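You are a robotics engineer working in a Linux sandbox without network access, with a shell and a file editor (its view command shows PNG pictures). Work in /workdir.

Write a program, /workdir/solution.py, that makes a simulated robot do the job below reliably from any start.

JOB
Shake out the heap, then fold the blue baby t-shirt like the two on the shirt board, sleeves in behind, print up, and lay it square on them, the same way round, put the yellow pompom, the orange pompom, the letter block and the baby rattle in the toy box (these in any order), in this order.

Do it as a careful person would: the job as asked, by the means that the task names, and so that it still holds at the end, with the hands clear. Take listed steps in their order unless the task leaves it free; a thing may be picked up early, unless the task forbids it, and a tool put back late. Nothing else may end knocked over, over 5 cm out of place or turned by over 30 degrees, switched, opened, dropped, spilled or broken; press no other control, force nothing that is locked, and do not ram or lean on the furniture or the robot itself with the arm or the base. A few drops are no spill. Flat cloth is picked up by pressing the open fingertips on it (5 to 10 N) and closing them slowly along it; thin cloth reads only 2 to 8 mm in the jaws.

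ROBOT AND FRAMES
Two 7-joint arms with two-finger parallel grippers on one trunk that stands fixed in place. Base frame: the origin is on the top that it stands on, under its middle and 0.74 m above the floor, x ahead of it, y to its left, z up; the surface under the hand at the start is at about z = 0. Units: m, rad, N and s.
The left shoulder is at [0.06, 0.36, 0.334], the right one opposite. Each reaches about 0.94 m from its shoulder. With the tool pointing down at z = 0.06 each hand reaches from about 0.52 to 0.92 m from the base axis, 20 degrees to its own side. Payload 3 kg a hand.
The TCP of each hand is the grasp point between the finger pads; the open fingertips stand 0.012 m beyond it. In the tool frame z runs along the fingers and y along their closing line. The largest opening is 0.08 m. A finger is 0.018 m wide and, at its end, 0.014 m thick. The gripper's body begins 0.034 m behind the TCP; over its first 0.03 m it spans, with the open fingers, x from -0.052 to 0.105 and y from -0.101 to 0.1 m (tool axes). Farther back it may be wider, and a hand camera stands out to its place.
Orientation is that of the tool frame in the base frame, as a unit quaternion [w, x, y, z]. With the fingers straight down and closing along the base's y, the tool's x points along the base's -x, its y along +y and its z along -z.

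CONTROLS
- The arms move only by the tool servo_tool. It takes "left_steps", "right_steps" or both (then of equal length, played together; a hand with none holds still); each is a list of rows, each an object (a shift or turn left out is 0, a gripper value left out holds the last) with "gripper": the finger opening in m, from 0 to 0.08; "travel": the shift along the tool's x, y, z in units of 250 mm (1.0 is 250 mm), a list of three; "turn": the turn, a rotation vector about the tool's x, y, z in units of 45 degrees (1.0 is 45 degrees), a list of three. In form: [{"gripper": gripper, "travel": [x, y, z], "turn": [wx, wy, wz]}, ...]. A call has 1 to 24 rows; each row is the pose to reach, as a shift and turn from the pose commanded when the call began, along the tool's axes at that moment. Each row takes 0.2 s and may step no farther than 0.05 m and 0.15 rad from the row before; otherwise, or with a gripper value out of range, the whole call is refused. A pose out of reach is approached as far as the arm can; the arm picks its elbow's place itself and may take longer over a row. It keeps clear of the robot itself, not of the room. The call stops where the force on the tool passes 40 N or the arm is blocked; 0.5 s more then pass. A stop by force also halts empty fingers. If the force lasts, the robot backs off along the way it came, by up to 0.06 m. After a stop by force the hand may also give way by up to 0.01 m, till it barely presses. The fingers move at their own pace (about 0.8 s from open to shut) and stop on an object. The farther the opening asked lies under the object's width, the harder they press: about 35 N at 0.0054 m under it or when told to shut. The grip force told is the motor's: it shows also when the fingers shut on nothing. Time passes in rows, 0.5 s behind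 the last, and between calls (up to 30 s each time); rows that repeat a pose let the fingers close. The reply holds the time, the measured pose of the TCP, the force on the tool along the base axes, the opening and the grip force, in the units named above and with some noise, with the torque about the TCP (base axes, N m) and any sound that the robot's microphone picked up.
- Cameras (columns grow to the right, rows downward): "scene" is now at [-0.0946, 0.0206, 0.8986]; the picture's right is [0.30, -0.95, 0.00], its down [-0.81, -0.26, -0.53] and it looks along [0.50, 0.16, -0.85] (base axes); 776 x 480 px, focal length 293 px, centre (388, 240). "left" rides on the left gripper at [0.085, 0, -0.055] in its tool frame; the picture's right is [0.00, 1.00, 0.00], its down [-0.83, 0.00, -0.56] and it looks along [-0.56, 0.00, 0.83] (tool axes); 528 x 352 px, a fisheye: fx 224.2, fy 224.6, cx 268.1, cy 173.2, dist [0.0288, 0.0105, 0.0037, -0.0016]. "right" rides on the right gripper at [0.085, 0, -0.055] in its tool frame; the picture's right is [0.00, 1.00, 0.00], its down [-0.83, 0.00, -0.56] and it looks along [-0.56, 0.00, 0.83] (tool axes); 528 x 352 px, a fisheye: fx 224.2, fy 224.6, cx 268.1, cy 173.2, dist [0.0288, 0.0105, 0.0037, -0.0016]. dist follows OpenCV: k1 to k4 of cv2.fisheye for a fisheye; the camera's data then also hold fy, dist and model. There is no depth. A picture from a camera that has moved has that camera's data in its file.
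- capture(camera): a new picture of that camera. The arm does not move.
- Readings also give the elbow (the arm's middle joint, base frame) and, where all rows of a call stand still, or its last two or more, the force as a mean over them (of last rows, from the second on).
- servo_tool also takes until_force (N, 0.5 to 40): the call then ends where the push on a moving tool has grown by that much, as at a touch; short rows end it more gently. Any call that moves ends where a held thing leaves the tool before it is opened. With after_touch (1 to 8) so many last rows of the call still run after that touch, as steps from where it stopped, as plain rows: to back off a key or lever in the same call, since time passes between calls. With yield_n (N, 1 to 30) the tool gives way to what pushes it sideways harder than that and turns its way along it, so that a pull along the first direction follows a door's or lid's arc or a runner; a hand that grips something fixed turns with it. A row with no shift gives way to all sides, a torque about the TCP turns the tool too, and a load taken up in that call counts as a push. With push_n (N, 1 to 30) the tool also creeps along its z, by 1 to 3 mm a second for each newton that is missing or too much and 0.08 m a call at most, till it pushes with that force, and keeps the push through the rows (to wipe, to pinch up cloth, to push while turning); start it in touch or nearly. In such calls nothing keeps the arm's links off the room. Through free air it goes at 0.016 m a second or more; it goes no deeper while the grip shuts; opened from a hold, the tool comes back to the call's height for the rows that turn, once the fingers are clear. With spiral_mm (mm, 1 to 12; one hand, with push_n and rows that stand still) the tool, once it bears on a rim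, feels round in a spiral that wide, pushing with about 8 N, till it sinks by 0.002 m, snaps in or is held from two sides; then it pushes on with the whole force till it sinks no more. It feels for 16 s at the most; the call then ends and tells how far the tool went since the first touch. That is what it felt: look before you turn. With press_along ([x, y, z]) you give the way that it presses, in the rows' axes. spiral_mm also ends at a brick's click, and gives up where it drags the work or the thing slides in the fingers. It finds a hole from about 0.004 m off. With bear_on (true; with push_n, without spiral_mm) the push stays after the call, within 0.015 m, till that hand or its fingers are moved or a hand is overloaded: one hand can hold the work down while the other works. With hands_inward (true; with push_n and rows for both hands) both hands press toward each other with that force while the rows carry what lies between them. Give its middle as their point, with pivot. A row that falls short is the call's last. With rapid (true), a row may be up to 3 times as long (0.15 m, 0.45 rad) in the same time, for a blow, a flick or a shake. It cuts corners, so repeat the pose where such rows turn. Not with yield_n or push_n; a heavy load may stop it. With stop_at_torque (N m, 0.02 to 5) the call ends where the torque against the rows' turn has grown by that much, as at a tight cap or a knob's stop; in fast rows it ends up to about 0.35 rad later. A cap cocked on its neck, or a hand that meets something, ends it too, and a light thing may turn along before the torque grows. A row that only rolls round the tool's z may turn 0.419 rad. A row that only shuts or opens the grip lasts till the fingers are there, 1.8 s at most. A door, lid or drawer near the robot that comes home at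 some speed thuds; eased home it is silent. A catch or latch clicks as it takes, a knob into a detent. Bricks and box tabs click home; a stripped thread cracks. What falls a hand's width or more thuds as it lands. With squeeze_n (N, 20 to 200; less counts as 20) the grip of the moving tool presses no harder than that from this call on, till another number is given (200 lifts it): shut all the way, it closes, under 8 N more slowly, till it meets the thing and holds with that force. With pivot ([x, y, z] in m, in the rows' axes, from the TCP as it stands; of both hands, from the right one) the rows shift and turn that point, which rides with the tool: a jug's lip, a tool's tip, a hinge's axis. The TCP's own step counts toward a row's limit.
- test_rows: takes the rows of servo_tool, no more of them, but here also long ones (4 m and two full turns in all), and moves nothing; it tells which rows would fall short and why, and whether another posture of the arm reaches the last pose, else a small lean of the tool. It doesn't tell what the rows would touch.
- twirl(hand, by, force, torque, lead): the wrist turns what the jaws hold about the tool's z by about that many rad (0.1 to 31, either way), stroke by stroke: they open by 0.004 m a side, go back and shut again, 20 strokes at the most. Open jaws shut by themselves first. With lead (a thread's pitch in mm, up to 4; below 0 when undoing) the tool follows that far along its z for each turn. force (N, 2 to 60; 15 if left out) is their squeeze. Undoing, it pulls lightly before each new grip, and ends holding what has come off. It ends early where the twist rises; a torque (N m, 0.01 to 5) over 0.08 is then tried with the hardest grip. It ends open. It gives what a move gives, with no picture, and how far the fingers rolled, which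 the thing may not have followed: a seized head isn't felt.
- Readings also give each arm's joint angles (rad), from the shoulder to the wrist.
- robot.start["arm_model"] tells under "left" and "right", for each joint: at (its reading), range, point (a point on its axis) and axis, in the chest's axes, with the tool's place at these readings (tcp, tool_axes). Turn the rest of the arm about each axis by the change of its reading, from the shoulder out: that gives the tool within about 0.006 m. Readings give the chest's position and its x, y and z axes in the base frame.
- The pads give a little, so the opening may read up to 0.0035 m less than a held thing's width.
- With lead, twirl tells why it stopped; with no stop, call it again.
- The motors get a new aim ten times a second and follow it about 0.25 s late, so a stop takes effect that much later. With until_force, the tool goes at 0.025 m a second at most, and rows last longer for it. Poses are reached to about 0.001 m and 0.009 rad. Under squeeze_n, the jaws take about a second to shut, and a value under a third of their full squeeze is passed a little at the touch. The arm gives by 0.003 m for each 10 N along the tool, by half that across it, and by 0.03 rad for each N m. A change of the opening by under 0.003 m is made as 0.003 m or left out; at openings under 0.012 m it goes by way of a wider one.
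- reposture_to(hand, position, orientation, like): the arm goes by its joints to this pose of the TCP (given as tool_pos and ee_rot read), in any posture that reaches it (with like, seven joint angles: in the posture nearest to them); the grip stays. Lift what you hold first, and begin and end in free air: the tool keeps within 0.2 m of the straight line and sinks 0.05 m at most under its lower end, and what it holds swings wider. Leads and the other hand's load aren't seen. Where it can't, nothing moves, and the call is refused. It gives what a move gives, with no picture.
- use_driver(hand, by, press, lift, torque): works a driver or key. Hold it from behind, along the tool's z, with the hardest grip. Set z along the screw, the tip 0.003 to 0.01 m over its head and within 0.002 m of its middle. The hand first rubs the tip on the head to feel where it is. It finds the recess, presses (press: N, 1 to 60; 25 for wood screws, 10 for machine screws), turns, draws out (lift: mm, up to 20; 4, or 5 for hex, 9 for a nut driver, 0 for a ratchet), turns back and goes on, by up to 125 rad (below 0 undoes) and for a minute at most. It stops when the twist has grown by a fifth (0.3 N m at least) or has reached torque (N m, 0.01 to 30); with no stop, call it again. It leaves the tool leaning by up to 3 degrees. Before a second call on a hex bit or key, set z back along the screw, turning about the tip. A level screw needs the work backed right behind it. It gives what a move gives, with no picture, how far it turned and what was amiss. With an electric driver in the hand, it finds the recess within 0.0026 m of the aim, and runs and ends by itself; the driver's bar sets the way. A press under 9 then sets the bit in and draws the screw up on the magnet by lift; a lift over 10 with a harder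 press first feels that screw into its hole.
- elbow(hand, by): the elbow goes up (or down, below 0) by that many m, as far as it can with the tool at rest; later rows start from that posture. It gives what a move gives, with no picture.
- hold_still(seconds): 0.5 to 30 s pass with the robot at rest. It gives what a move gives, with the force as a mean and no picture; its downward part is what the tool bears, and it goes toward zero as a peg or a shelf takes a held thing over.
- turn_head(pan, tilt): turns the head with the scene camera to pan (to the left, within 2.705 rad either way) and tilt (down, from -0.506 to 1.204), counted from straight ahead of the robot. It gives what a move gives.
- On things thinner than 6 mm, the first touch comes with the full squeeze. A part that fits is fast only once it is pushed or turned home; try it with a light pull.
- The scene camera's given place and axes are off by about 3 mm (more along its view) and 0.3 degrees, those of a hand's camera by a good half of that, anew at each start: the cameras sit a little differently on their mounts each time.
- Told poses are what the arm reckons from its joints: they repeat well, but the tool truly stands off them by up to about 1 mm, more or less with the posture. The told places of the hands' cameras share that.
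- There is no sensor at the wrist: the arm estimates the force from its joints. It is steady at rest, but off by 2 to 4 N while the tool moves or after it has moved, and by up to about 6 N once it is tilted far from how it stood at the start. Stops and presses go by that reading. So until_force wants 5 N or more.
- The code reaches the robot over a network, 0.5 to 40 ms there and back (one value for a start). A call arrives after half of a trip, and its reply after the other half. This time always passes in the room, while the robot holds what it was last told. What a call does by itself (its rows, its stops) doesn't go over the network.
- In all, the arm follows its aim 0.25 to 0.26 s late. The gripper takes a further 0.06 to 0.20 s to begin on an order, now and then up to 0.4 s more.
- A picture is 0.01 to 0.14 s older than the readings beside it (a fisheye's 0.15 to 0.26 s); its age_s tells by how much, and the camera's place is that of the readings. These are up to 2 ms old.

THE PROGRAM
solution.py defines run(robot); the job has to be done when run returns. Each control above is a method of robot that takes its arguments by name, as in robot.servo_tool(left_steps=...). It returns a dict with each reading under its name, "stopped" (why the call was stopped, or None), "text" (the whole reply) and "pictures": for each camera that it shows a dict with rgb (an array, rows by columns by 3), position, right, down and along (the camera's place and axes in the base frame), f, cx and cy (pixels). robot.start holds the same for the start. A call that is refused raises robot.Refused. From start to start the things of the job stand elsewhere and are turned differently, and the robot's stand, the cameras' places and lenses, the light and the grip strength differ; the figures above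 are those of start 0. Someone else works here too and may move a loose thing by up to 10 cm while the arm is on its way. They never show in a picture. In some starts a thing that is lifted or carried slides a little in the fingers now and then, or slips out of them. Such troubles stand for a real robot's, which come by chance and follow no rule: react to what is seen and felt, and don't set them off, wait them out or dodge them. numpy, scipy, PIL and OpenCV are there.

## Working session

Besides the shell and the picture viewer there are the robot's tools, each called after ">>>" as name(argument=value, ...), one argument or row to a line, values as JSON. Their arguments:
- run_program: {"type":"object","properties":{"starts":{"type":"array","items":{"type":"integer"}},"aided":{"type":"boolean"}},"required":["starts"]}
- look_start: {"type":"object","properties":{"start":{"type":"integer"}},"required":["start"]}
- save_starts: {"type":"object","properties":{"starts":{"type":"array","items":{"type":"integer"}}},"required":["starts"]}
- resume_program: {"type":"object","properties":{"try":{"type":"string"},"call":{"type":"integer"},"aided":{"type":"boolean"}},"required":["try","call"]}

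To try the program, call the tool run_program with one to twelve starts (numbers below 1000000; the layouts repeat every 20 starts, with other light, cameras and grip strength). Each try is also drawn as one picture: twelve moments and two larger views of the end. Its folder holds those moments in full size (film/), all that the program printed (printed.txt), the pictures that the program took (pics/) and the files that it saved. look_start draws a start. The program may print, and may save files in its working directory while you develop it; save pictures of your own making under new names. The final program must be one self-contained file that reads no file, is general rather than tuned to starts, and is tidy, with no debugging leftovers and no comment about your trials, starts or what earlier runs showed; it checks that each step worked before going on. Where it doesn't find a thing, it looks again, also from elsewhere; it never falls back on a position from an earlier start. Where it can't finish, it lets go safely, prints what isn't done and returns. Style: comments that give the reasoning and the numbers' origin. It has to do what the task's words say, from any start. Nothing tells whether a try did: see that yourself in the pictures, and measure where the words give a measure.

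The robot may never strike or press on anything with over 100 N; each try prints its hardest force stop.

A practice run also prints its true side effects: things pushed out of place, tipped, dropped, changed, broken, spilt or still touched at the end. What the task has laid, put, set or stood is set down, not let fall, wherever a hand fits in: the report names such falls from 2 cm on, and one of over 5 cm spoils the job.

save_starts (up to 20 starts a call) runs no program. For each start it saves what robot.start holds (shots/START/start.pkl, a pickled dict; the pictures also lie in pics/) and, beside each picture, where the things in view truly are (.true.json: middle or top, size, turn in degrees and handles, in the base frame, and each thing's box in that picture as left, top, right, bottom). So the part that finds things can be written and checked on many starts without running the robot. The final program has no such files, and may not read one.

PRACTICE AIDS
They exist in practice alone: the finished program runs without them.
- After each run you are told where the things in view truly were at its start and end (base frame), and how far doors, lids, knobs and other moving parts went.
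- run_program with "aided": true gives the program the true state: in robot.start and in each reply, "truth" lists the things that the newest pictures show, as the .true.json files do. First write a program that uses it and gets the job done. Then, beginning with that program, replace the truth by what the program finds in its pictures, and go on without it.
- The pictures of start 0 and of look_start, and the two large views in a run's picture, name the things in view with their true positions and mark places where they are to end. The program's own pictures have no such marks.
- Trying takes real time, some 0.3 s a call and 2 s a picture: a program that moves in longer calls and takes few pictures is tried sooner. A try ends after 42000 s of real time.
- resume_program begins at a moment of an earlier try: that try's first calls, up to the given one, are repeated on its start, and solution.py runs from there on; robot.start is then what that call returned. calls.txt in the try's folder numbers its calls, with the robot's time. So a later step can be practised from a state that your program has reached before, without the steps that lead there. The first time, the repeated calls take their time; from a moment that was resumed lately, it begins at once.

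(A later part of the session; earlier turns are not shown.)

```bash
cd /workdir; cat src/55_model.py
```

```text
# ---------------------------------------------------------------- the shirt's shape

# The shirt's own axes: the first runs from the hem to the collar, the second across. The outline
# was measured on the shirt lying flat: hem, side, armpit, sleeve, shoulder, neck.
HALF_SHIRT = np.array([(0, 0), (0, 0.128), (0.192, 0.130), (0.181, 0.180), (0.249, 0.215), (0.304, 0.117),
                       (0.341, 0.048), (0.331, 0.028), (0.328, 0)])
SHIRT = Outline(np.vstack([HALF_SHIRT, HALF_SHIRT[-2:0:-1] * (1, -1)]))
SHIRT_LENGTH, PRINT_AT = 0.341, np.array([0.22, 0])
# Folded, it has the fold at one end and the collar at the other.
BUNDLE = Outline([(-0.089, -0.078), (0.073, -0.085), (0.089, -0.048), (0.078, 0), (0.089, 0.048), (0.073, 0.085), (-0.089, 0.078)])

BITE = 0.022            # a pinch takes in this much cloth from the edge

# The strip is about as wide as the pile; folds close up 0.01 inside these creases. It tapers a
# little, so that the lower half hides under the upper.
SIDE_CREASE = np.array([(0, 0.083), (0.32, 0.092)])
SIDE_GRIPS = np.array([(0.022, 0.128 - BITE), (0.232, 0.206 - BITE)])
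# The cross fold leaves the upper half as long as the pile, after its bend has taken up some 0.01.
# Its grips lie far out on the shoulders, where they hold the folded-in sleeves too.
CROSS_CREASE = np.array([(0.158, 0), (0.158, 1)])
CROSS_GRIPS = np.array([(0.305, 0.066), (0.305, -0.066)])
FOLDS = [(SIDE_GRIPS, SIDE_CREASE), (SIDE_GRIPS * (1, -1), SIDE_CREASE * (1, -1)), (CROSS_GRIPS, CROSS_CREASE)]


class Hold:
    """Two points by which the shirt hangs open, because it lies to one side of their line."""

    def __init__(self, *grips):
        self.grips = np.array(grips)
        line = Place(self.grips.mean(0), bearing(self.grips[1] - self.grips[0]) + np.pi / 2)
        if line.own((SHIRT_LENGTH / 2, 0))[0] > 0:
            line.heading += np.pi
        ahead, aside = line.own(SHIRT.points).T
        self.out, self.drop = line.heading, -ahead.min()
        near = (ahead > -0.06) & (np.abs(aside) < length(self.grips[1] - self.grips[0]) / 2 + 0.035)
        self.edge, self.half = Outline(SHIRT.polygon, near), aside[near] > 0

    def find(self, places, blob):
        """A place of the shirt at which its own edge shows round both points, or None."""
        # Pleats may have drawn this edge a few cm toward the rest of the shirt. With three quarters
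        # of the shirt open, an edge that is off the outline is only wavy.
        for place in places + [self.edge.settle(place, blob, within=0.04) for place in places[:1]]:
            shown = self.edge.shown(place, blob)
            least = 0 if blob.area > 0.075 and place is places[0] else 0.5 if self is HEM else 0.4
            if (min(shown[self.half].mean(), shown[~self.half].mean()) >= least
                    and beyond(blob.polygon, place.world(self.grips)).max() < 0.012):
                return place
        return None


# Hung from the hem, the shirt lands smooth. The other holds serve to bring the hem free.
HEM, SHOULDERS = Hold((BITE, 0.112), (BITE, -0.112)), Hold((0.288, 0.105), (0.288, -0.105))
HOLDS = [HEM, SHOULDERS, Hold(*SIDE_GRIPS), Hold(*SIDE_GRIPS * (1, -1))]
# The two corners that lie farthest apart; the half with the shoulders hangs lower.
DIAGONAL = Hold((0.02, -0.11), (0.235, 0.19))


def print_is_up(place, blob):
    # A flap may cover most of the duck; its head alone is some 80 cells.
    return (length(place.own(GRID[blob.view.duck() & blob.hull().mask]) - PRINT_AT) < 0.045).sum() > 25


def lies_flat(place, blob):
    """Nothing sticks out and the body lies open. The sleeves may be curled, since they go inside."""
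    missing = beyond(blob.polygon, place.world(SHIRT.points))
    along, across = np.abs(SHIRT.points).T
    body, collar = (along < 0.16) | (across < 0.11), along > 0.31
    return (SHIRT.shown(place, blob)[body].mean() > 0.7 and beyond(SHIRT.polygon, place.own(blob.rim)).max() < 0.025
            and missing[body].max() < 0.024 and missing[collar].max() < 0.02)


def span(place, blob, first=-1.0, last=1.0):
    """The least and greatest own coordinates of a blob, within a stretch along its first axis."""
    own = place.own(blob.points)
    own = own[(own[:, 0] > first) & (own[:, 0] < last)]
    if not len(own):
        raise Setback('the shirt is not where it was left')
    return np.percentile(own, [0.3, 99.7], axis=0)


def mirrored(points, crease):
    line = Place(crease[0], bearing(crease[1] - crease[0]))
    return line.world(line.own(points) * (1, -1))


# ---------------------------------------------------------------- planning for two hands

PINCH_OPENING = 0.04    # so the outer finger lands beside the cloth and sweeps the edge up
PINCH_HEIGHT = FINGERTIP + 0.003
LAY_HEIGHT = FINGERTIP + 0.008      # laid cloth is let go just over its two layers
DRAG = 0.025            # laid cloth is drawn on by this much, which pulls it straight
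WIPE = 0.03             # the opened jaws go on by this much, which lays the held edge down
# Leaning the hands makes room between the arms. In a pinch both fingertips have to stay level.
PINCH_LEANS = np.array([0, 0.12, -0.12, 0.24, -0.24, 0.34, -0.34])
FREE_LEANS = np.vstack([(0, 0), *(lean * unit(np.arange(8) * np.pi / 4) for lean in (0.2, 0.4))])
MOST_CROSSING = 1.8
LANDING_SCATTER = 0.012 * unit(np.arange(3) * 2 * np.pi / 3)    # a laid shirt ends about this far off its aim


def crossing(points):
    """How far the line from the right hand to the left is turned from that of the shoulders."""
    return wrap(bearing(points[0] - points[1]) - np.pi / 2)


def left_first(points):
    return points if points[0, 1] > points[1, 1] else points[::-1]


def points_of(poses):
    return np.array([poses[hand].at for hand in HANDS])


def astride(pose, out, opening=PINCH_OPENING):
    """The open hand's pose for a pinch: its inner finger stands where the shut jaws will."""
    return pose.but(at=pose.at + unit(out) * opening / 2, grip=opening)


class Planner:
    """Chooses poses and places by their cost: 0 with room to spare, else the squares of the lacking gaps.

    Pairs of points list the left hand's first. With `shifts`, a cost is given for each shift of the whole.
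    """

    def __init__(self, desk):
        self.desk = desk

    def crowding(self, hand, pose, shifts):
        """The cost of one pose. The limits of the arms are set on the safe side, those of the room are not."""
        gap = np.minimum(hand_room(self.desk.room, pose, shifts), self.desk.room(pose.at + shifts, pose.z - FINGERTIP) - 0.01)
        return 9 * lack(gap, 0.014) + 0.001 * pose.lean @ pose.lean + 0.01 * lack(-abs(wrist_turn(hand, pose)), 0.1 - WRIST_RANGE)

    def leaning(self, stages, leans, shifts):
        """The cost of both hands' poses in some stages, at their best leans, and the best few pairs of leans."""
        cost = 0
        for poses in stages:
            own = [np.stack([self.crowding(hand, poses[hand].but(lean=lean), shifts) for lean in leans], -1) for hand in HANDS]
            left, right = (poses[hand].at + shifts[..., None, :] + WRIST * leans for hand in HANDS)
            cost = (cost + own[0][..., :, None] + own[1][..., None, :]
                    + strain(left[..., :, None, :], right[..., None, :, :], poses['left'].z))
        ranks = cost.reshape(-1, len(leans) ** 2).min(0).argsort()[:8]
        return cost.min((-1, -2)), [dict(zip(HANDS, leans[list(divmod(rank, len(leans)))])) for rank in ranks]

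    def pinch(self, points, out, shifts=np.zeros(2), then=None):
        """The cost of a pinch at an edge that faces `out`, and its best few pairs of poses.

        The cameras are turned outward. `then` are points to which the hands go on.
        """
        facing = out + np.pi / 2 * np.sign(wrap(bearing(points[0] - points[1]) - out))
        poses = {'left': Pose(points[0], PINCH_HEIGHT, facing + np.pi), 'right': Pose(points[1], PINCH_HEIGHT, facing)}
        stages = [each(poses, lambda pose: astride(pose, out))]
        if then is not None:
            stages.append({hand: poses[hand].but(at=at, z=2 * PINCH_HEIGHT) for hand, at in zip(HANDS, then)})
        cost, ranks = self.leaning(stages, np.outer(PINCH_LEANS, unit(facing)), shifts)
        return cost, [{hand: poses[hand].but(lean=leans[hand]) for hand in HANDS} for leans in ranks]

    def carried(self, poses, points, z, shifts=np.zeros(2)):
        """The cost and the poses of two hands that have gone to other points, turning with their line."""
        turn = crossing(points) - crossing(points_of(poses))
        poses = {hand: Pose(at, z, poses[hand].facing + turn) for hand, at in zip(HANDS, points)}
        cost, ranks = self.leaning([poses], FREE_LEANS, shifts)
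        return cost, {hand: poses[hand].but(lean=ranks[0][hand]) for hand in HANDS}

    def takings(self, place, hold, shifts=np.zeros(2)):
        """The ways to take a hold, as cost, pairs of poses and which hand has which point of the shirt."""
        return [(*self.pinch(place.world(grips), place.heading + hold.out, shifts), grips)
                for grips in (hold.grips, hold.grips[::-1]) if abs(crossing(place.world(grips))) < MOST_CROSSING]

    def taking(self, place, hold, shifts):
        return np.min([taking[0] for taking in self.takings(place, hold, shifts)], 0)

    def fold(self, grips, crease, shifts=np.zeros(2)):
        """The cost, pairs of poses and the outward bearing for carrying two points over a crease."""
        out = bearing(grips[0] - mirrored(grips[0], crease))
        ways = [self.pinch(points, out, shifts, then=mirrored(points, crease))
                for points in (grips, grips[::-1]) if abs(crossing(points)) < MOST_CROSSING]
        return np.min([way[0] for way in ways], 0), min(ways, key=lambda way: way[0].min())[1], out

    def overlap(self, points, shifts, wanted):
        return lack(self.desk.room(points + shifts[..., None, :], 0.002).min(-1), wanted)

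    def folding(self, place, shifts=np.zeros(2)):
        """The cost of folding the shirt where it lies, and of turning the right wrist to tow it off."""
        towing = Pose(place.world(CROSS_CREASE[0]) + shifts.reshape(-1, 2).mean(0), 0, place.heading + np.pi / 2)
        return (sum(self.fold(place.world(grips), place.world(crease), shifts)[0] for grips, crease in FOLDS)
                + 0.03 * lack(-abs(wrist_turn('right', towing)), 0.2 - WRIST_RANGE))

    def landings(self, hold, grips, poses, flips):
        """Where to lay a held shirt, best first, as cost, place, the hands' last points and their way.

        The next hold has to be easy to take there; after a hold by the hem, the folding counts most.
        """
        xs, ys = np.arange(0.3, 0.56, 0.02), self.desk.lane + np.arange(-0.14, 0.11, 0.01)
        middles, found = np.stack(np.meshgrid(xs, ys), -1).reshape(-1, 2), []
        for flip, heading in itertools.product(flips, np.radians(np.arange(0, 360, 10))):
            place, face = Place(-SHIRT_LENGTH / 2 * unit(heading), heading), -1 if flip else 1
            ends, way = place.world(grips * (1, face)), unit(heading + face * hold.out)
            if abs(crossing(ends)) > MOST_CROSSING:
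                continue
            lies = [place]
            if hold is DIAGONAL:
                # It isn't known which hand has the sleeve, so the mirror image is as likely.
                lies.append(Place(mirrored(place.at, ends.mean(0) + np.outer((0, 1), way)), 2 * bearing(way) - heading))
            cost = 0
            for lie in lies:
                cloth = lie.world(SHIRT.points[::3])
                cloth = cloth[(cloth - ends[0]) @ way < 0.03]
                cost += (self.overlap(cloth, middles, 0.012) + self.overlap(cloth, middles - DRAG * way, 0.005)
                         + 0.001 * self.overlap(cloth, middles, 0.1)) / len(lies)
                if hold is HEM:
                    cost += self.folding(lie, middles) + 0.2 * self.taking(lie, HEM, middles)
                else:
                    cost += self.taking(lie, SHOULDERS if hold is DIAGONAL else HEM, middles) / len(lies)
            cost += self.carried(poses, ends - (hold.drop + 2 * DRAG) * way, hold.drop + 0.1, middles)[0]
            cost += self.carried(poses, ends, LAY_HEIGHT, middles)[0]
            best = middles[cost.argmin()]
            found.append((cost.min(), Place(place.at + best, heading), ends + best, way))
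        return sorted(found, key=lambda landing: landing[0])

    def spread(self, poses, middle, line, apart, z):
        return self.carried(poses, middle + np.outer((0.5, -0.5), apart * unit(line + np.pi / 2)), z)[1]

    def laying(self, poses, ends, way, drop):
        """The hands' paths from a hold to hanging behind the landing, and from there down onto it."""
        start, height = points_of(poses), drop + 0.11
        first, last, apart = crossing(start), crossing(ends), length(start[0] - start[1])
        # The edge that stands in the jaws comes to lie 0.012 farther on than they are.
        here, there = start.mean(0), ends.mean(0) - 0.012 * way
        behind = there - (drop + 2 * DRAG) * way
        # The hands keep their distance while their line turns, so the cloth stays spread.
        lifting = [(here + t * (behind - here), first + t * (last - first), height)
                   for t in np.linspace(0, 1, 2 + int(abs(last - first) / 0.4))]
        # Going down as fast as ahead lays the cloth without drawing it; the last stretch draws it straight.
        laying = [(behind, last, drop + 0.035), (there - DRAG * way, last, LAY_HEIGHT + 0.02), (there, last, LAY_HEIGHT)]
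        stages = [each(poses, lambda pose: pose.but(z=max(pose.z, 0.08)))]
        stages += [self.spread(poses, middle, line, apart, z) for middle, line, z in lifting + laying]
        return [{hand: [stage[hand] for stage in part] for hand in HANDS} for part in (stages[:-3], stages[-3:])]
```

```bash
cd /workdir; cat src/60_shirt.py
```

```text
# ---------------------------------------------------------------- handling the shirt

ROUNDS, FOLDINGS = 12, 4    # the shirt is taken up this often at most to get it flat, and folded this often


def edge_near(on_cloth, at, out, bite, slide):
    """A point near `at` that lies `bite` inside an edge facing `out`; it may slide along that edge."""
    runs, found = np.arange(-0.09, 0.05, 0.002), []
    for aside in np.arange(-slide, slide + 0.001, 0.005):
        ray = Place(at, out).world(np.column_stack([runs, np.full(len(runs), aside)]))
        # The middle half of a finger has to be on the cloth.
        inside = np.all([on_cloth(ray + side * unit(out + np.pi / 2)) for side in (-0.004, 0.004)], 0)
        last = len(runs) - 1 - inside[::-1].argmax()
        if 8 <= last < len(runs) - 1 and inside[last - 8:last].all():
            # The edge of a corner that is tucked under falls back faster than this allows for.
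            found.append((runs[last] - 0.7 * abs(aside), ray[last] - bite * unit(out)))
    if not found:
        raise Setback('the edge of the shirt is no longer where it was seen')
    return max(found, key=lambda option: option[0])[1]


def descent(pose, out):
    """The open hand's way down to a pinch."""
    return [astride(pose, out).raised(pose.z + 0.125), astride(pose, out)]


def arcs(poses, crease, layers):
    """The paths of pinched cloth over a crease to its mirror image, flat enough to leave it slack."""
    goals = {}
    for hand, pose in poses.items():
        end = mirrored(pose.at, crease)
        middle, rise = (pose.at + end) / 2, np.clip(0.4 * length(end - pose.at), 0.04, 0.09)
        # Each layer of the shirt lies about 0.005 thick.
        low = FINGERTIP + 0.005 * (layers + 1)
        goals[hand] = [pose.but(at=middle + (pose.at - middle) * np.cos(t), z=pose.z + (low - pose.z) * t / np.pi + rise * np.sin(t))
                       for t in np.linspace(0, np.pi, 7)[1:]]
    return goals


class Shirt:
    """Everything that is done to the blue shirt."""

    def __init__(self, rig, desk):
        self.rig, self.desk, self.plan = rig, desk, Planner(desk)
        self.holding, self.shaken, self.stretches = set(), False, 0

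    # ---- looking

    def seen_by(self, cameras, z=0.004):
        blob = TopView([self.rig.picture(camera) for camera in cameras], z).shirt()
        if blob is None:
            raise Setback('the shirt is not in view')
        return blob

    def look(self):
        """The shirt from the head, with the arms out of the way; failing that, from a hand."""
        self.rig.park()
        try:
            return self.seen_by(['scene'])
        except Setback:
            self.rig.move({'left': Pose((0.3, 0.2), 0.45, -0.5), 'right': Pose((0.3, -0.3), 0.45, 0)}, rest=1)
            return self.seen_by(HANDS)

    def look_closely(self, place):
        """The whole shirt from both hands, one over each end; their cameras are the better aligned."""
        ends = left_first(place.world([(0.02, 0), (0.31, 0)]))
        self.rig.aim_for(self.plan.carried(self.plan.pinch(ends, place.heading + np.pi / 2)[1][0], ends, 0.27)[1], rest=1)
        return self.seen_by(HANDS, 0.006)

    # ---- handling cloth

    def can(self, goals):
        """Whether the hands have room all along their paths, and the arms can follow."""
        poses = itertools.chain(*self.rig.paths(goals, 0.03, 0.3).values())
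        return all(hand_room(self.desk.room, pose) > -0.003 for pose in poses) and self.rig.reaches(goals)

    def pinch(self, blob, poses, out, ground=0.0, bite=BITE, slide=0.03):
        """Pinch the edge of the cloth at one or two poses, which were planned on `blob`.

        A last look from just above puts them right; the correction is given back as a function of points.
        """
        opening = max(PINCH_OPENING, bite + 0.018)
        self.rig.move(each(poses, lambda pose: astride(pose, out, opening).raised(ground + 0.14)), rest=1)
        near = self.seen_by(poses, ground + 0.004)
        known = Outline(blob.polygon - blob.centre)
        shift = known.settle(Place(blob.centre, 0), near)
        if np.mean(np.abs(beyond(known.polygon, shift.own(near.rim))) < 0.008) < 0.6:
            shift = Place(blob.centre, 0)

        def corrected(points):
            return shift.world(points - blob.centre)

        def on_cloth(points):
            return np.where(near.view.sees(points), beyond(near.polygon, points), beyond(known.polygon, shift.own(points))) < 0

        out += shift.heading
        poses = each(poses, lambda pose: pose.but(at=edge_near(on_cloth, corrected(pose.at), out, bite, slide),
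                                                  facing=pose.facing + shift.heading))
        self.rig.move(each(poses, lambda pose: astride(pose, out, opening).raised(ground + 0.045)))
        self.rig.feel_down(each(poses, lambda pose: astride(pose, out, opening).raised(ground + 0.006)))
        # Pressed, even the folded shirt is only 0.007 thick; a hand that stops much higher has met something else.
        if any(self.rig.pose(hand).z > ground + FINGERTIP + 0.018 for hand in poses):
            raise Setback('a hand did not get down to the cloth')
        # The hand follows the closing jaws so that the inner finger stands still and drags nothing.
        paths = {}
        for hand in poses:
            start = self.rig.pose(hand)
            paths[hand] = [start.but(at=start.at - unit(out) * t * opening / 2, grip=(1 - t) * opening)
                           for t in (0, 0, 0.2, 0.4, 0.6, 0.8, 1)]
        self.holding |= set(poses)
        self.rig.play(paths, push_n=7)
        # Easing off the desk keeps the last squeeze from wedging the fingers against it.
        self.rig.play({hand: [self.rig.pose(hand).but(z=self.rig.pose(hand).z + 0.002, grip=0)] for hand in poses})
        self.check_hold()
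        return {hand: pose.but(z=self.rig.pose(hand).z, grip=0) for hand, pose in poses.items()}, corrected

    def check_hold(self):
        # Empty jaws read 0; the thinnest hold reads 0.0015.
        if any(self.rig.opening(hand) < 0.0007 for hand in self.holding):
            raise Setback('the cloth is not in the jaws')

    def carry(self, goals, **options):
        self.rig.move(goals, **options)
        self.check_hold()

    def release(self, hands, way=np.zeros(2), room=None):
        """Let go, and wipe the edge that stood in the jaws down along `way`, as far as there is room."""
        self.rig.grip({hand: self.rig.opening(hand) + 0.014 for hand in hands})
        self.holding -= set(hands)
        room, goals = room or self.desk.room, {}
        for hand in hands:
            pose, runs = self.rig.pose(hand), np.linspace(0, WIPE, 7)[:, None] * way
            # The leading finger ends 0.025 ahead of the TCP.
            free = (hand_room(room, pose, runs) > 0.002) & (room(pose.at + runs + 0.025 * way, pose.z - FINGERTIP) > 0.004)
            pose = pose.but(at=pose.at + runs[max(np.cumprod(free).sum() - 1, 0)])
            goals[hand] = [pose, pose, pose.but(z=pose.z + 0.04), pose.but(z=pose.z + 0.09, grip=PINCH_OPENING)]
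        self.rig.aim_for(goals, step=0.03)

    def shake(self, times):
        """Jerk the hands down and up by 0.08, as fast as rows go."""
        paths = {}
        for hand in self.holding:
            pose = self.rig.pose(hand)
            paths[hand] = [pose.but(z=pose.z - 0.08), pose] * times + [pose]
        self.rig.play(paths, rapid=True)
        self.check_hold()

    def put_down(self):
        """After a setback: free the hands, laying what still hangs in them down along the lane."""
        held = [hand for hand in self.holding if self.rig.opening(hand) > 0.0007 and self.rig.pose(hand).z > 0.1][:1]
        free = [hand for hand in HANDS if hand not in held]
        self.holding = set()
        self.rig.grip(dict.fromkeys(free, PINCH_OPENING))
        self.rig.park(free)
        for hand in held:
            pose, facing = self.rig.pose(hand), -0.6 if hand == 'left' else 0.6
            self.rig.aim_for({hand: [pose.but(z=0.45, lean=(0, 0)), Pose((0.53, self.desk.lane), 0.45, facing),
                                     Pose((0.3, self.desk.lane), 0.06, facing)]})
            self.release([hand])

    # ---- shaking out

    def pinch_tip(self, hand, blob, merit, bite=BITE):
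        """Pinch the shirt at the best point of its rim that the hand has room for."""
        tried = []
        for point in blob.rim[np.argsort(-merit(blob.rim))]:
            if any(length(point - other) < 0.025 for other in tried):
                continue
            tried.append(point)
            out = bearing(point - blob.points[length(blob.points - point) < 0.045].mean(0))
            at = point - bite * unit(out)
            ground = self.desk.ground(at)
            pose = Pose(at, ground + PINCH_HEIGHT, facing_for(hand, at, out, like=-0.5 if hand == 'left' else 0.4))
            start = astride(pose, out)
            if (hand_room(self.desk.room, start) > 0.004 and self.desk.room(start.at, ground + 0.005) > -0.004
                    and self.can({hand: [*descent(pose, out), pose]})):
                return self.pinch(blob, {hand: pose}, out, ground, bite, slide=0.015)[0][hand]
        raise Setback('no edge of the shirt can be reached')

    def loosen(self, blob):
        """Lift the heap by its rim, shake it and draw it toward the robot: a corner trails farthest."""
        lane = self.desk.lane
        hand, facing = ('left', -0.6) if length(blob.centre - SHOULDER['left']) < 0.72 else ('right', 0.4)
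        self.rig.move({hand: Pose(blob.centre - 0.02 * unit(facing), 0.28, facing, PINCH_OPENING)}, rest=1)
        blob = self.seen_by([hand], self.desk.ground(blob.centre) + 0.012)
        # A deep grip would lift the heap as a clump, so the point that stands out most is taken.
        pose = self.pinch_tip(hand, blob, lambda rim: length(rim - blob.centre), bite=0.03)
        # From corner to corner the shirt is 0.43 long.
        high = Pose((0.45, lane + 0.02), 0.53, facing)
        self.carry({hand: [pose.but(z=pose.z + 0.135), high]})
        self.shake(3)
        self.shaken = True
        near = 0.21 if hand == 'left' else 0.28
        self.carry({hand: [high.but(at=(0.53, lane), z=0.45), high.but(at=(0.53, lane), z=0.36), high.but(at=(near, lane), z=0.04)]})
        self.release([hand])

    def stretch_out(self, blob, toward):
        """Hang the shirt from the corner that lies farthest `toward`, then from that and the lowest one.

        Laid down from there it is smooth, with at most a fold along the line between the two.
        """
        lane, far = self.desk.lane, min(self.desk.wall - 0.11, 0.65)
        pose = self.pinch_tip('right', blob, lambda rim: rim @ unit(toward))
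        high, low = Pose((0.27, lane), 0.55, 0.3), Pose((far, lane), 0.05, 0)
        self.carry({'right': [pose.but(z=0.15), high]})
        self.shake(3)
        self.carry({'right': [high.but(at=(0.22, lane), z=0.44), low]})
        poses = {'left': self.pinch_tip('left', self.seen_by(['scene'], 0.008), lambda rim: -rim[:, 0]), 'right': low}
        # The left hand swings away from the right arm; then both draw apart till the cloth is taut.
        apart, middle, line = length(poses['left'].at - low.at), np.array([0.45, lane + 0.1]), 0.9
        hanging = self.plan.spread(poses, middle, line, apart - 0.02, 0.36)
        self.carry({hand: [poses[hand].but(z=0.1, at=poses[hand].at - (0.01 * (hand == 'right'), 0)), hanging[hand]] for hand in HANDS})
        poses = self.tauten(hanging, min(apart + 0.05, 0.4))
        # If this has been needed before, the best landing didn't serve, so a later one is begun with.
        self.stretches += 1
        for cost, target, ends, way in self.plan.landings(DIAGONAL, DIAGONAL.grips, poses, (False, True))[3 * (self.stretches - 1):]:
            lifting, laying = self.plan.laying(poses, ends, way, DIAGONAL.drop)
            if self.can({hand: lifting[hand] + laying[hand] for hand in HANDS}):
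                note('stretch to', target.world((0.17, 0)), np.degrees(target.heading).round(), 'way', np.degrees(bearing(way)).round(), 'cost', np.sqrt(cost).round(3))
                return self.lay(poses, ends, way, DIAGONAL.drop)
        raise Setback('there is no room to lay the shirt down')

    def tauten(self, poses, most):
        """Draw the hands apart till the cloth pulls, or to the most that can lie between them."""
        line = poses['left'].at - poses['right'].at
        if most - length(line) < 0.006:
            return poses
        step, signs = unit(bearing(line)), {'left': 0.5, 'right': -0.5}
        goals = {hand: poses[hand].but(at=poses[hand].at + signs[hand] * (most - length(line)) * step) for hand in HANDS}
        slack = 0.008 if self.rig.play(self.rig.paths(goals, 0.008, 0.1), until_force=5) else 0
        self.check_hold()
        return {hand: poses[hand].but(at=self.rig.pose(hand).at - signs[hand] * slack * step) for hand in HANDS}

    # ---- laying out flat, print down

    def lay(self, poses, ends, way, drop, width=0):
        """Lift the shirt, draw out pleats till the hands are `width` apart, shake it and lay it down."""
        lifting = self.plan.laying(poses, ends, way, drop)[0]
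        self.carry(lifting)
        poses = self.tauten({hand: lifting[hand][-1] for hand in HANDS}, width)
        self.shake(2)
        self.carry(self.plan.laying(poses, ends, way, drop)[1], step=0.035)
        self.release(HANDS, way)

    def lay_out(self, place, blob, hold):
        """Take a hold and lay the shirt anew, from the hem with the print down; False if there is no way to."""
        flips, out, options = [print_is_up(place, blob)] if hold is HEM else [False, True], place.heading + hold.out, []
        for cost, ranked, grips in self.plan.takings(place, hold):
            for poses in itertools.islice((poses for poses in ranked if self.can(each(poses, lambda pose: descent(pose, out)))), 1):
                options += [(cost + more, *landing, poses) for more, *landing in self.plan.landings(hold, grips, poses, flips)[:12]]
        options.sort(key=lambda option: option[0])
        # From the hem, a landing where the three folds can be made comes first, better still with room to spare.
        for spares, (cost, target, ends, way, poses) in itertools.product((LANDING_SCATTER, [(0, 0)], []), options):
            lifting, laying = self.plan.laying(poses, ends, way, hold.drop)
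            if ((hold is not HEM or all(self.foldable(Place(target.at + spare, target.heading)) for spare in spares))
                    and self.can({hand: descent(poses[hand], out) + lifting[hand] + laying[hand] for hand in HANDS})):
                note('lay_out', HOLDS.index(hold), 'flips', flips, 'from', place.world((0.17, 0)), np.degrees(place.heading).round(), 'to', target.world((0.17, 0)), np.degrees(target.heading).round(), 'cost', np.sqrt(cost).round(3), 'spares', len(spares), 'crossing', np.degrees([crossing(points_of(poses)), crossing(ends)]).round())
                self.lay(self.pinch(blob, poses, out)[0], ends, way, hold.drop, length(ends[0] - ends[1]))
                return True
        note('no way for hold', HOLDS.index(hold), len(options))
        return False

    def open_out(self):
        """Shake the shirt out and bring it to lie flat and print down where it can be folded; gives its place."""
        taken, tried_at = [], dict.fromkeys(HOLDS, np.inf)
        for _ in range(ROUNDS):
            try:
                blob = self.look()
                places = SHIRT.find(blob)
                place, flat = places[0], lies_flat(places[0], blob)
                # A fold across the shirt lets either end match the outline, so close rivals count too.
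                places = [rival for rival in places if SHIRT.score(rival, blob) > 0.55 * SHIRT.score(place, blob)]
                note('open_out: area', round(blob.area, 4), 'shown', SHIRT.shown(place, blob).mean().round(2), 'flat', flat, 'up', print_is_up(place, blob), 'holds', [HOLDS.index(h) for h in HOLDS if h.find(places, blob)], 'cost', np.sqrt(self.plan.folding(place)).round(3), 'at', place.world((0.17, 0)), np.degrees(place.heading).round())
                if self.shaken and flat and not print_is_up(place, blob) and self.foldable(place):
                    return place
                # Even folded twice the shirt covers more than this.
                heaped = not self.shaken or blob.area < 0.035
                # A hold that has just left the shirt rumpled yields to the next; one that failed isn't taken on the same lie.
                order = sorted(HOLDS, key=lambda hold: HOLDS.index(hold) + 1.5 * ([hold] == taken[-1:] and not flat))
                for hold in [] if heaped or len(taken) > 4 else order:
                    free = length(blob.centre - tried_at[hold]) > 0.004 and hold.find(places, blob)
                    tried_at[hold] = blob.centre
                    if free and self.lay_out(free, blob, hold):
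                        taken.append(hold)
                        break
                else:
                    taken = []
                    if heaped:
                        self.loosen(blob)
                        blob = self.look()
                    self.stretch_out(blob, 0 if heaped else np.pi / 2)
                tried_at = dict.fromkeys(HOLDS, np.inf)
            except Setback as setback:
                report(setback)
                self.put_down()
        raise GiveUp('the shirt could not be laid out flat')

    # ---- folding

    def way_to_fold(self, grips, crease):
        """The best poses from which the arms can carry two points over a crease, or None."""
        _, ranked, out = self.plan.fold(grips, crease)
        for poses in ranked:
            over = arcs(poses, crease, 3)
            if self.can({hand: descent(poses[hand], out) + over[hand] for hand in HANDS}):
                return poses, out
        return None

    def foldable(self, place):
        folds = sorted(((place.world(grips), place.world(crease)) for grips, crease in FOLDS), key=lambda fold: -self.plan.fold(*fold)[0])
        return all(self.way_to_fold(*fold) for fold in folds)

    def turn_over(self, blob, grips, crease, layers, bite, slide):
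        way = self.way_to_fold(grips, crease)
        if way is None:
            self.rig.park()
            way = self.way_to_fold(grips, crease)
        if way is None:
            raise Setback('the arms cannot make the next fold where the shirt lies')
        note('fold leans', [round(float(p.lean @ unit(p.facing)), 2) for p in way[0].values()])
        poses, corrected = self.pinch(blob, *way, bite=bite, slide=slide)
        self.carry(arcs(poses, corrected(crease), layers), step=0.03)
        if layers == 4: self.rig.picture('left'); self.rig.picture('right')  # dev
        self.release(HANDS, -unit(way[1]))

    def fold_sides(self, place):
        """Turn both sides in, sleeves and all; gives the place and the look of the strip."""
        blob = self.look_closely(place)
        place = SHIRT.settle(place, blob)
        for layers, side in enumerate((1, -1), 2):
            self.turn_over(blob, place.world(SIDE_GRIPS * (1, side)), place.world(SIDE_CREASE * (1, side)), layers, BITE, 0.02)
            blob = self.look_closely(place)
            edges = np.array([np.max(side * span(place, blob, a, a + 0.06)[:, 1]) for a in np.arange(0, 0.3, 0.06)])
            note('side', side, 'edges', edges, 'length', span(place, blob)[:, 0])
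            if edges.max() > 0.112:
                raise Setback('a side of the shirt did not fold in straight')
        return place, blob

    def fold_across(self, place, blob):
        """Bring the collar down over the hem, which turns the print up; gives the middle of the bundle."""
        hem, collar = span(place, blob)[:, 0]
        low, high = span(place, blob, collar - 0.08, collar - 0.04)[:, 1]
        note('strip', hem, collar, low, high)
        grips = [(collar - SHIRT_LENGTH + CROSS_GRIPS[0, 0], side) for side in (high - 0.014, low + 0.014)]
        crease = CROSS_CREASE + ((hem + collar - SHIRT_LENGTH) / 2, 0)
        self.turn_over(blob, place.world(grips), place.world(crease), 4, 0.028, 0)
        return place.world((hem + 0.075, 0))
```

```bash
cd /workdir; cat src/65_stack.py src/80_main.py dev/x1.py dev/w.py
```

```text
# ---------------------------------------------------------------- onto the pile

# The left hand doesn't reach the pile, and hung from one hand for long the folded shirt falls open. So the
# right hand tows it by the middle of its fold to the far end of the pile and lifts it only for the last hop.
# It follows like a trailer whose axle is the middle of the part that still lies on the desk. By the axle's way
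# to go, these are the hand's height and its lead over the axle, from the catenary of 0.15 of dragged cloth.
TO_GO, TOW_HEIGHTS, TOW_LEADS = (0, 0.06, 0.12, 0.2), (0.197, 0.14, 0.095, 0.04), (0.02, 0.05, 0.085, 0.11)
TOW_END = 0.11          # the axle stops on the pile's axis, 0.02 short of its far end
# Dragged cloth would take the top shirt along, so the hand comes down on an arc round the collar end.
# These are its distances from the last point and its heights over the pile.
HOP = np.array([(0.115, 0.151), (0.085, 0.136), (0.06, 0.116), (0.03, 0.084), (0.015, 0.062), (0, 0.027)])


def curves(start, goal, radii):
    """The ways from one place to another by an arc, a straight and an arc, as points and headings."""
    def arc(centre, first, last, radius):
        turn = np.sign(radius) * (np.sign(radius) * (last - first) % (2 * np.pi))
        headings = first + np.linspace(0, turn, 2 + int(abs(turn) / 0.1))
        return centre - radius * unit(headings + np.pi / 2), headings

    for first, last in itertools.product((*radii, *-np.array(radii)), repeat=2):
        a, b = start.world((0, first)), goal.world((0, last))
        if length(b - a) > abs(first - last):
            line = bearing(b - a) + np.arcsin((first - last) / length(b - a))
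            leaving = arc(a, start.heading, line, first)
            arriving = arc(b, leaving[1][-1], goal.heading, last)
            straight = np.linspace(leaving[0][-1], arriving[0][0], 2 + int(length(b - a) / 0.01))[1:-1]
            yield (np.vstack([leaving[0], straight, arriving[0]]),
                   np.r_[leaving[1], np.full(len(straight), leaving[1][-1]), arriving[1]])


def towing(at, z, facing):
    """A pose of the right hand; close to its own foot the arm gets down only with the tool's top leaning outward."""
    arm = at - SHOULDER['right']
    lean = np.clip((0.31 - length(arm)) / WRIST, 0, 0.45)
    # The lean dips one end of the gripper's body, which has to stay off the cloth.
    return Pose(at, z + 0.025 * lean, facing, 0, lean * unit(bearing(arm)))


class Bundle:
    """The folded shirt as a hand's camera sees it from above."""

    def __init__(self, blob):
        self.blob, duck = blob, GRID[blob.view.duck() & blob.mask]
        if len(duck) < 100:
            raise Setback('the print of the folded shirt does not show')
        # The print lies toward the fold, away from the collar.
        sides = np.radians(cv2.minAreaRect(blob.polygon.astype(np.float32))[2]) + np.arange(4) * np.pi / 2
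        place = BUNDLE.settle(Place(blob.centre, sides[(unit(sides) @ (blob.centre - duck.mean(0))).argmax()]), blob)
        low, high = span(place, blob)
        self.place, self.sides = Place(place.world((low + high) / 2), place.heading), high - low
        self.fill, self.duck = blob.area / self.sides.prod(), self.place.own(duck.mean(0))
        self.grip = np.array([BITE - self.sides[0] / 2, 0])
        note('bundle', self.place.at, np.degrees(self.place.heading).round(1), 'sides', self.sides, 'fill', round(self.fill, 2), 'duck', self.duck, len(duck))

    def neat(self):
        """Of the pile's size, filling its rectangle and with the print in the middle; 0.025 is what the job allows."""
        return np.abs(self.sides - PILE_SIZE).max() < 0.022 and self.fill > 0.88 and abs(self.duck[1]) < 0.02

    def lies_on(self, pile):
        """Whether it lies square on the pile; the job allows edges 0.025 inside the pile's or 0.015 over them."""
        over = span(pile, self.blob) * [[-1], [1]] - PILE_SIZE / 2
        note('over', over.ravel(), 'turn', np.degrees(wrap(self.place.heading - pile.heading)).round(1))
        return -0.022 < over.min() and over.max() < 0.014 and abs(wrap(self.place.heading - pile.heading)) < 0.17


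class Stacker:
    """Brings the folded shirt onto the pile with the right hand."""

    def __init__(self, shirt):
        self.shirt, self.rig, self.desk = shirt, shirt.rig, shirt.desk

    def find_pile_again(self):
        for shift in (0, 0.08, -0.06):
            self.rig.aim_for({'right': overhead('right', self.desk.pile.at + (shift, 0), 0.32 + abs(shift))}, rest=1)
            pile = find_pile([self.rig.picture('right')])
            if pile:
                # A print that lies astray on the board may suggest the wrong end for the collars.
                return self.desk.place_pile(Place(pile.at, self.desk.pile.heading + wrap(pile.heading - self.desk.pile.heading, np.pi)))
        raise Setback('the pile of folded shirts was not found')

    def look_at(self, middle):
        for _ in range(2):
            self.rig.aim_for({'right': overhead('right', middle, self.desk.ground(middle) + 0.274)}, rest=1)
            blob = self.shirt.seen_by(['right'], self.desk.ground(middle) + 0.012)
            if blob.whole and length(blob.centre - middle) < 0.06:
                return Bundle(blob)
            middle = blob.centre
        raise Setback('the folded shirt is not where it was left')

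    def hop(self, place, grip, facing):
        """The hand's poses for laying the hanging bundle at a place on the pile."""
        return [towing(place.world(grip + (back, 0)), PILE_TOP + z, facing) for back, z in HOP]

    def routes(self, bundle):
        """Ways to tow the bundle over the desk till it hangs at the far end of the pile, cheapest first.

        Each is its cost and the hand's points, heights and headings, about one row apart.
        """
        start = Place(bundle.place.world(bundle.grip + (TOW_LEADS[-1], 0)), bundle.place.heading + np.pi)
        goal, found = Place(self.desk.pile.world((TOW_END, 0)), self.desk.pile.heading + np.pi), []
        for axles, headings in curves(start, goal, (0.12, 0.09, 0.06, 0.04)):
            steps, turns = length(np.diff(axles, axis=0)), np.abs(np.diff(headings))
            gone = np.r_[0, np.cumsum(steps)]
            to_go = np.maximum(gone[-1] - gone, TO_GO[-1] - 3 * gone)
            heights, leads = np.interp(to_go, TO_GO, TOW_HEIGHTS), np.interp(to_go, TO_GO, TOW_LEADS)
            grips = axles + leads[:, None] * unit(headings)
            # The sides of the cloth trail from the fold to 0.04 behind the axle; the hop takes it over the pile.
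            sides = np.concatenate([at[:, None] + turned([(0, -0.08), (0, 0), (0, 0.08)], headings[:, None])
                                    for at in (axles + 1.2 * (grips - axles), axles, axles - 0.4 * (grips - axles))], 1)
            lifted = np.repeat(np.column_stack([heights - 0.07, 0 * heights, 0 * heights]), 3, 1)
            gaps = self.desk.room(sides, np.maximum(lifted, 0.01)).min(1)
            # Wide bends keep the bundle in shape.
            cost = lack(gaps.min(), 0.008) + 1e-6 * (turns ** 2 / (steps + 1e-6)).sum() + 1e-4 * gone[-1]
            rows = np.r_[0, np.cumsum(np.maximum(length(np.diff(np.c_[grips, heights], axis=0)) / 0.027, turns / 0.11) + 1e-9)]
            picked = np.linspace(0, rows[-1], int(rows[-1]) + 2)
            found.append((cost, np.column_stack([np.interp(picked, rows, values) for values in (*grips.T, heights, headings)])))
        return sorted(found, key=lambda route: route[0])

    def tows(self, bundle):
        """The hand's paths from the pinch to the release, best first, and whether they end on the pile."""
        pile, found = self.desk.pile, []
        for side in (np.pi / 2, -np.pi / 2):
            if self.desk.ground(bundle.place.at):
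                ways = [(0, self.hop(bundle.place, bundle.grip, bundle.place.heading + np.pi + side)[::-1])]
            else:
                ways = [(cost, [towing(row[:2], row[2], row[3] + side) for row in route]) for cost, route in self.routes(bundle)[:25]]
            for cost, poses in ways:
                poses = poses + self.hop(pile, bundle.grip, poses[-1].facing + wrap(pile.heading + np.pi + side - poses[-1].facing))
                twists = np.unwrap([wrist_turn('right', pose) for pose in poses])
                whole = np.abs(twists).max() < WRIST_RANGE + 0.2
                if not whole:
                    # The wrist can't make all of the turn: the bundle is let go on the way and taken anew.
                    poses = [pose for pose, _ in itertools.takewhile(
                        lambda item: abs(item[1]) < WRIST_RANGE and item[0].z < 0.055, zip(poses, twists))]
                if whole or len(poses) > 8:
                    poses[0] = poses[0].but(z=self.desk.ground(bundle.place.at) + PINCH_HEIGHT)
                    cost += 9 * lack(min(hand_room(self.desk.room, pose) for pose in poses[::2]), 0.012)
                    found.append((cost + 0.03 ** 2 * (not whole), poses, whole))
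        return sorted(found, key=lambda tow: tow[0])

    def tow(self, bundle):
        """Tow the bundle onto the pile, or a part of the way; gives where its middle should then be."""
        out, ground = bundle.place.heading + np.pi, self.desk.ground(bundle.place.at)
        for cost, poses, whole in self.tows(bundle)[:20]:
            if self.shirt.can({'right': descent(poses[0], out) + poses}):
                break
        else:
            raise Setback('there is no way to tow the folded shirt')
        note('tow cost', np.sqrt(cost).round(3), whole, 'path', [(self.desk.pile.own(p.at).round(2).tolist(), round(p.z, 2), round(np.degrees(wrap(p.facing - poses[-1].facing)))) for p in poses[::5]])
        held = self.shirt.pinch(bundle.blob, {'right': poses[0]}, out, ground, slide=0)[0]['right']
        if length(held.at - poses[0].at) > 0.02:
            raise Setback('the folded shirt has been moved')
        poses = [held.but(z=held.z + 0.02), *poses[1:]]
        # The hop has a call to itself, so that the bundle hangs no longer than it must.
        for part in (poses[:-22], poses[-22:]):
            if part:
                self.shirt.carry({'right': part}, step=0.05)
                self.rig.picture('right')  # dev
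        way = unit(out + poses[-1].facing - poses[0].facing)
        self.shirt.release(['right'], way, (lambda points, z: np.ones(points.shape[:-1])) if whole else None)
        return poses[-1].at + bundle.grip[0] * way

    def stack(self, middle, fussy):
        """Bring the bundle at `middle` to lie square on the pile. If `fussy`, an untidy one is a setback at once."""
        self.rig.park()
        for _ in range(5):
            self.find_pile_again()
            bundle = self.look_at(middle)
            on_pile = bundle.lies_on(self.desk.pile)
            if not bundle.neat() and (fussy or on_pile):
                raise Setback('the shirt is not folded neatly')
            if on_pile:
                return
            try:
                middle = self.tow(bundle)
            except Setback as setback:
                report(setback)
                self.shirt.put_down()
                middle = self.shirt.look().centre
        raise Setback('the folded shirt does not come to lie square on the pile')


# ---------------------------------------------------------------- the job

def fold_and_stack(rig, desk):
    shirt = Shirt(rig, desk)
    for tries_left in range(FOLDINGS - 1, -1, -1):
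        try:
            place, blob = shirt.fold_sides(shirt.open_out())
            return Stacker(shirt).stack(shirt.fold_across(place, blob), fussy=tries_left > 0)
        except Setback as setback:
            report(setback)
            shirt.put_down()
    raise GiveUp('the shirt does not lie neatly folded on the pile')


def box_toys(rig, desk):
    Toys(rig, desk).put_away()


def run(robot):
    rig = Rig(robot)
    try:
        desk = survey(rig)
    except (Setback, GiveUp) as trouble:
        print(f'Nothing is done: {trouble}.')
        return
    for step, job in ((fold_and_stack, 'the shirt'), (box_toys, 'the toys')):
        try:
            step(rig, desk)
        except (Setback, GiveUp) as trouble:
            print(f'Not done with {job}: {trouble}.')
    with contextlib.suppress(Setback):
        rig.park()
def two(K,place,sides,blob,drag,inset,wait):
    S,g,plan=K.shirt,K.rig,K.shirt.plan
    out=place.heading+np.pi; way=unit(out); w=sides[1]/2-inset
    grips=left_first(place.world([(BITE-sides[0]/2,w),(BITE-sides[0]/2,-w)]))
    if abs(crossing(grips))>MOST_CROSSING: grips=grips[::-1]
    for poses in plan.pinch(grips,out)[1]:
        if S.can(each(poses,lambda p:descent(p,out))): break
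    else: raise Setback('no pinch')
    poses=S.pinch(blob,poses,out,slide=0)[0]; note('leans',[p.lean for p in poses.values()],[g.opening(h) for h in HANDS])
    drop=sides[0]-BITE
    def P(u,z): return each(poses,lambda p:p.but(at=p.at+u*way,z=z))
    def go(stages,**k): S.carry({h:[s[h] for s in stages] for h in HANDS},**k)
    go([P(-drop*(1-np.cos(a))*0.8,0.018+(drop+0.04)*np.sin(a)) for a in np.radians([15,40,65,90])],step=0.03,rest=wait)
    g.picture('left'); g.picture('right')
    t=FINGERTIP+drop; u0=-drop-drag+0.02
    go([P(u0,t+0.02),P(u0+drag*0.5,t-0.005)]+[P(u0+drag*(0.5+a/np.pi)+(drop-0.02)*np.sin(a),0.027+(t-0.005-0.027)*np.cos(a)) for a in np.radians([25,45,65,90])],step=0.025)
    g.picture('left')
    S.release(HANDS,way)
    g.aim_for({'left':Pose((0.38,0.1),0.3,-0.8)})
    return look(K,place.at,place.heading)
def run(robot):
  try:
    g,d,S,K=setup(robot)
    b=look(K,np.array([0.398,-0.253]),np.radians(248.5))
    b=two(K,*b,0.03,0.016,8)
    b=two(K,*b,0.01,0.022,3)
  except Exception as e: note('FAILED',traceback.format_exc()[-600:])
import traceback
def run(robot):
    global ROUNDS, FOLDINGS
    ROUNDS, FOLDINGS = 8, 1
    g=Rig(robot)
    try:
        d=survey(g); note('box',d.box.at,d.box.heading,'pile',d.pile.at,d.pile.heading,'lane',d.lane)
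        fold_and_stack(g,d); note('DONE')
    except Exception as e:
        note('FAILED',traceback.format_exc()[-300:] if not isinstance(e,(GiveUp,Setback)) else e)
    g.park(); g.picture('scene')
```

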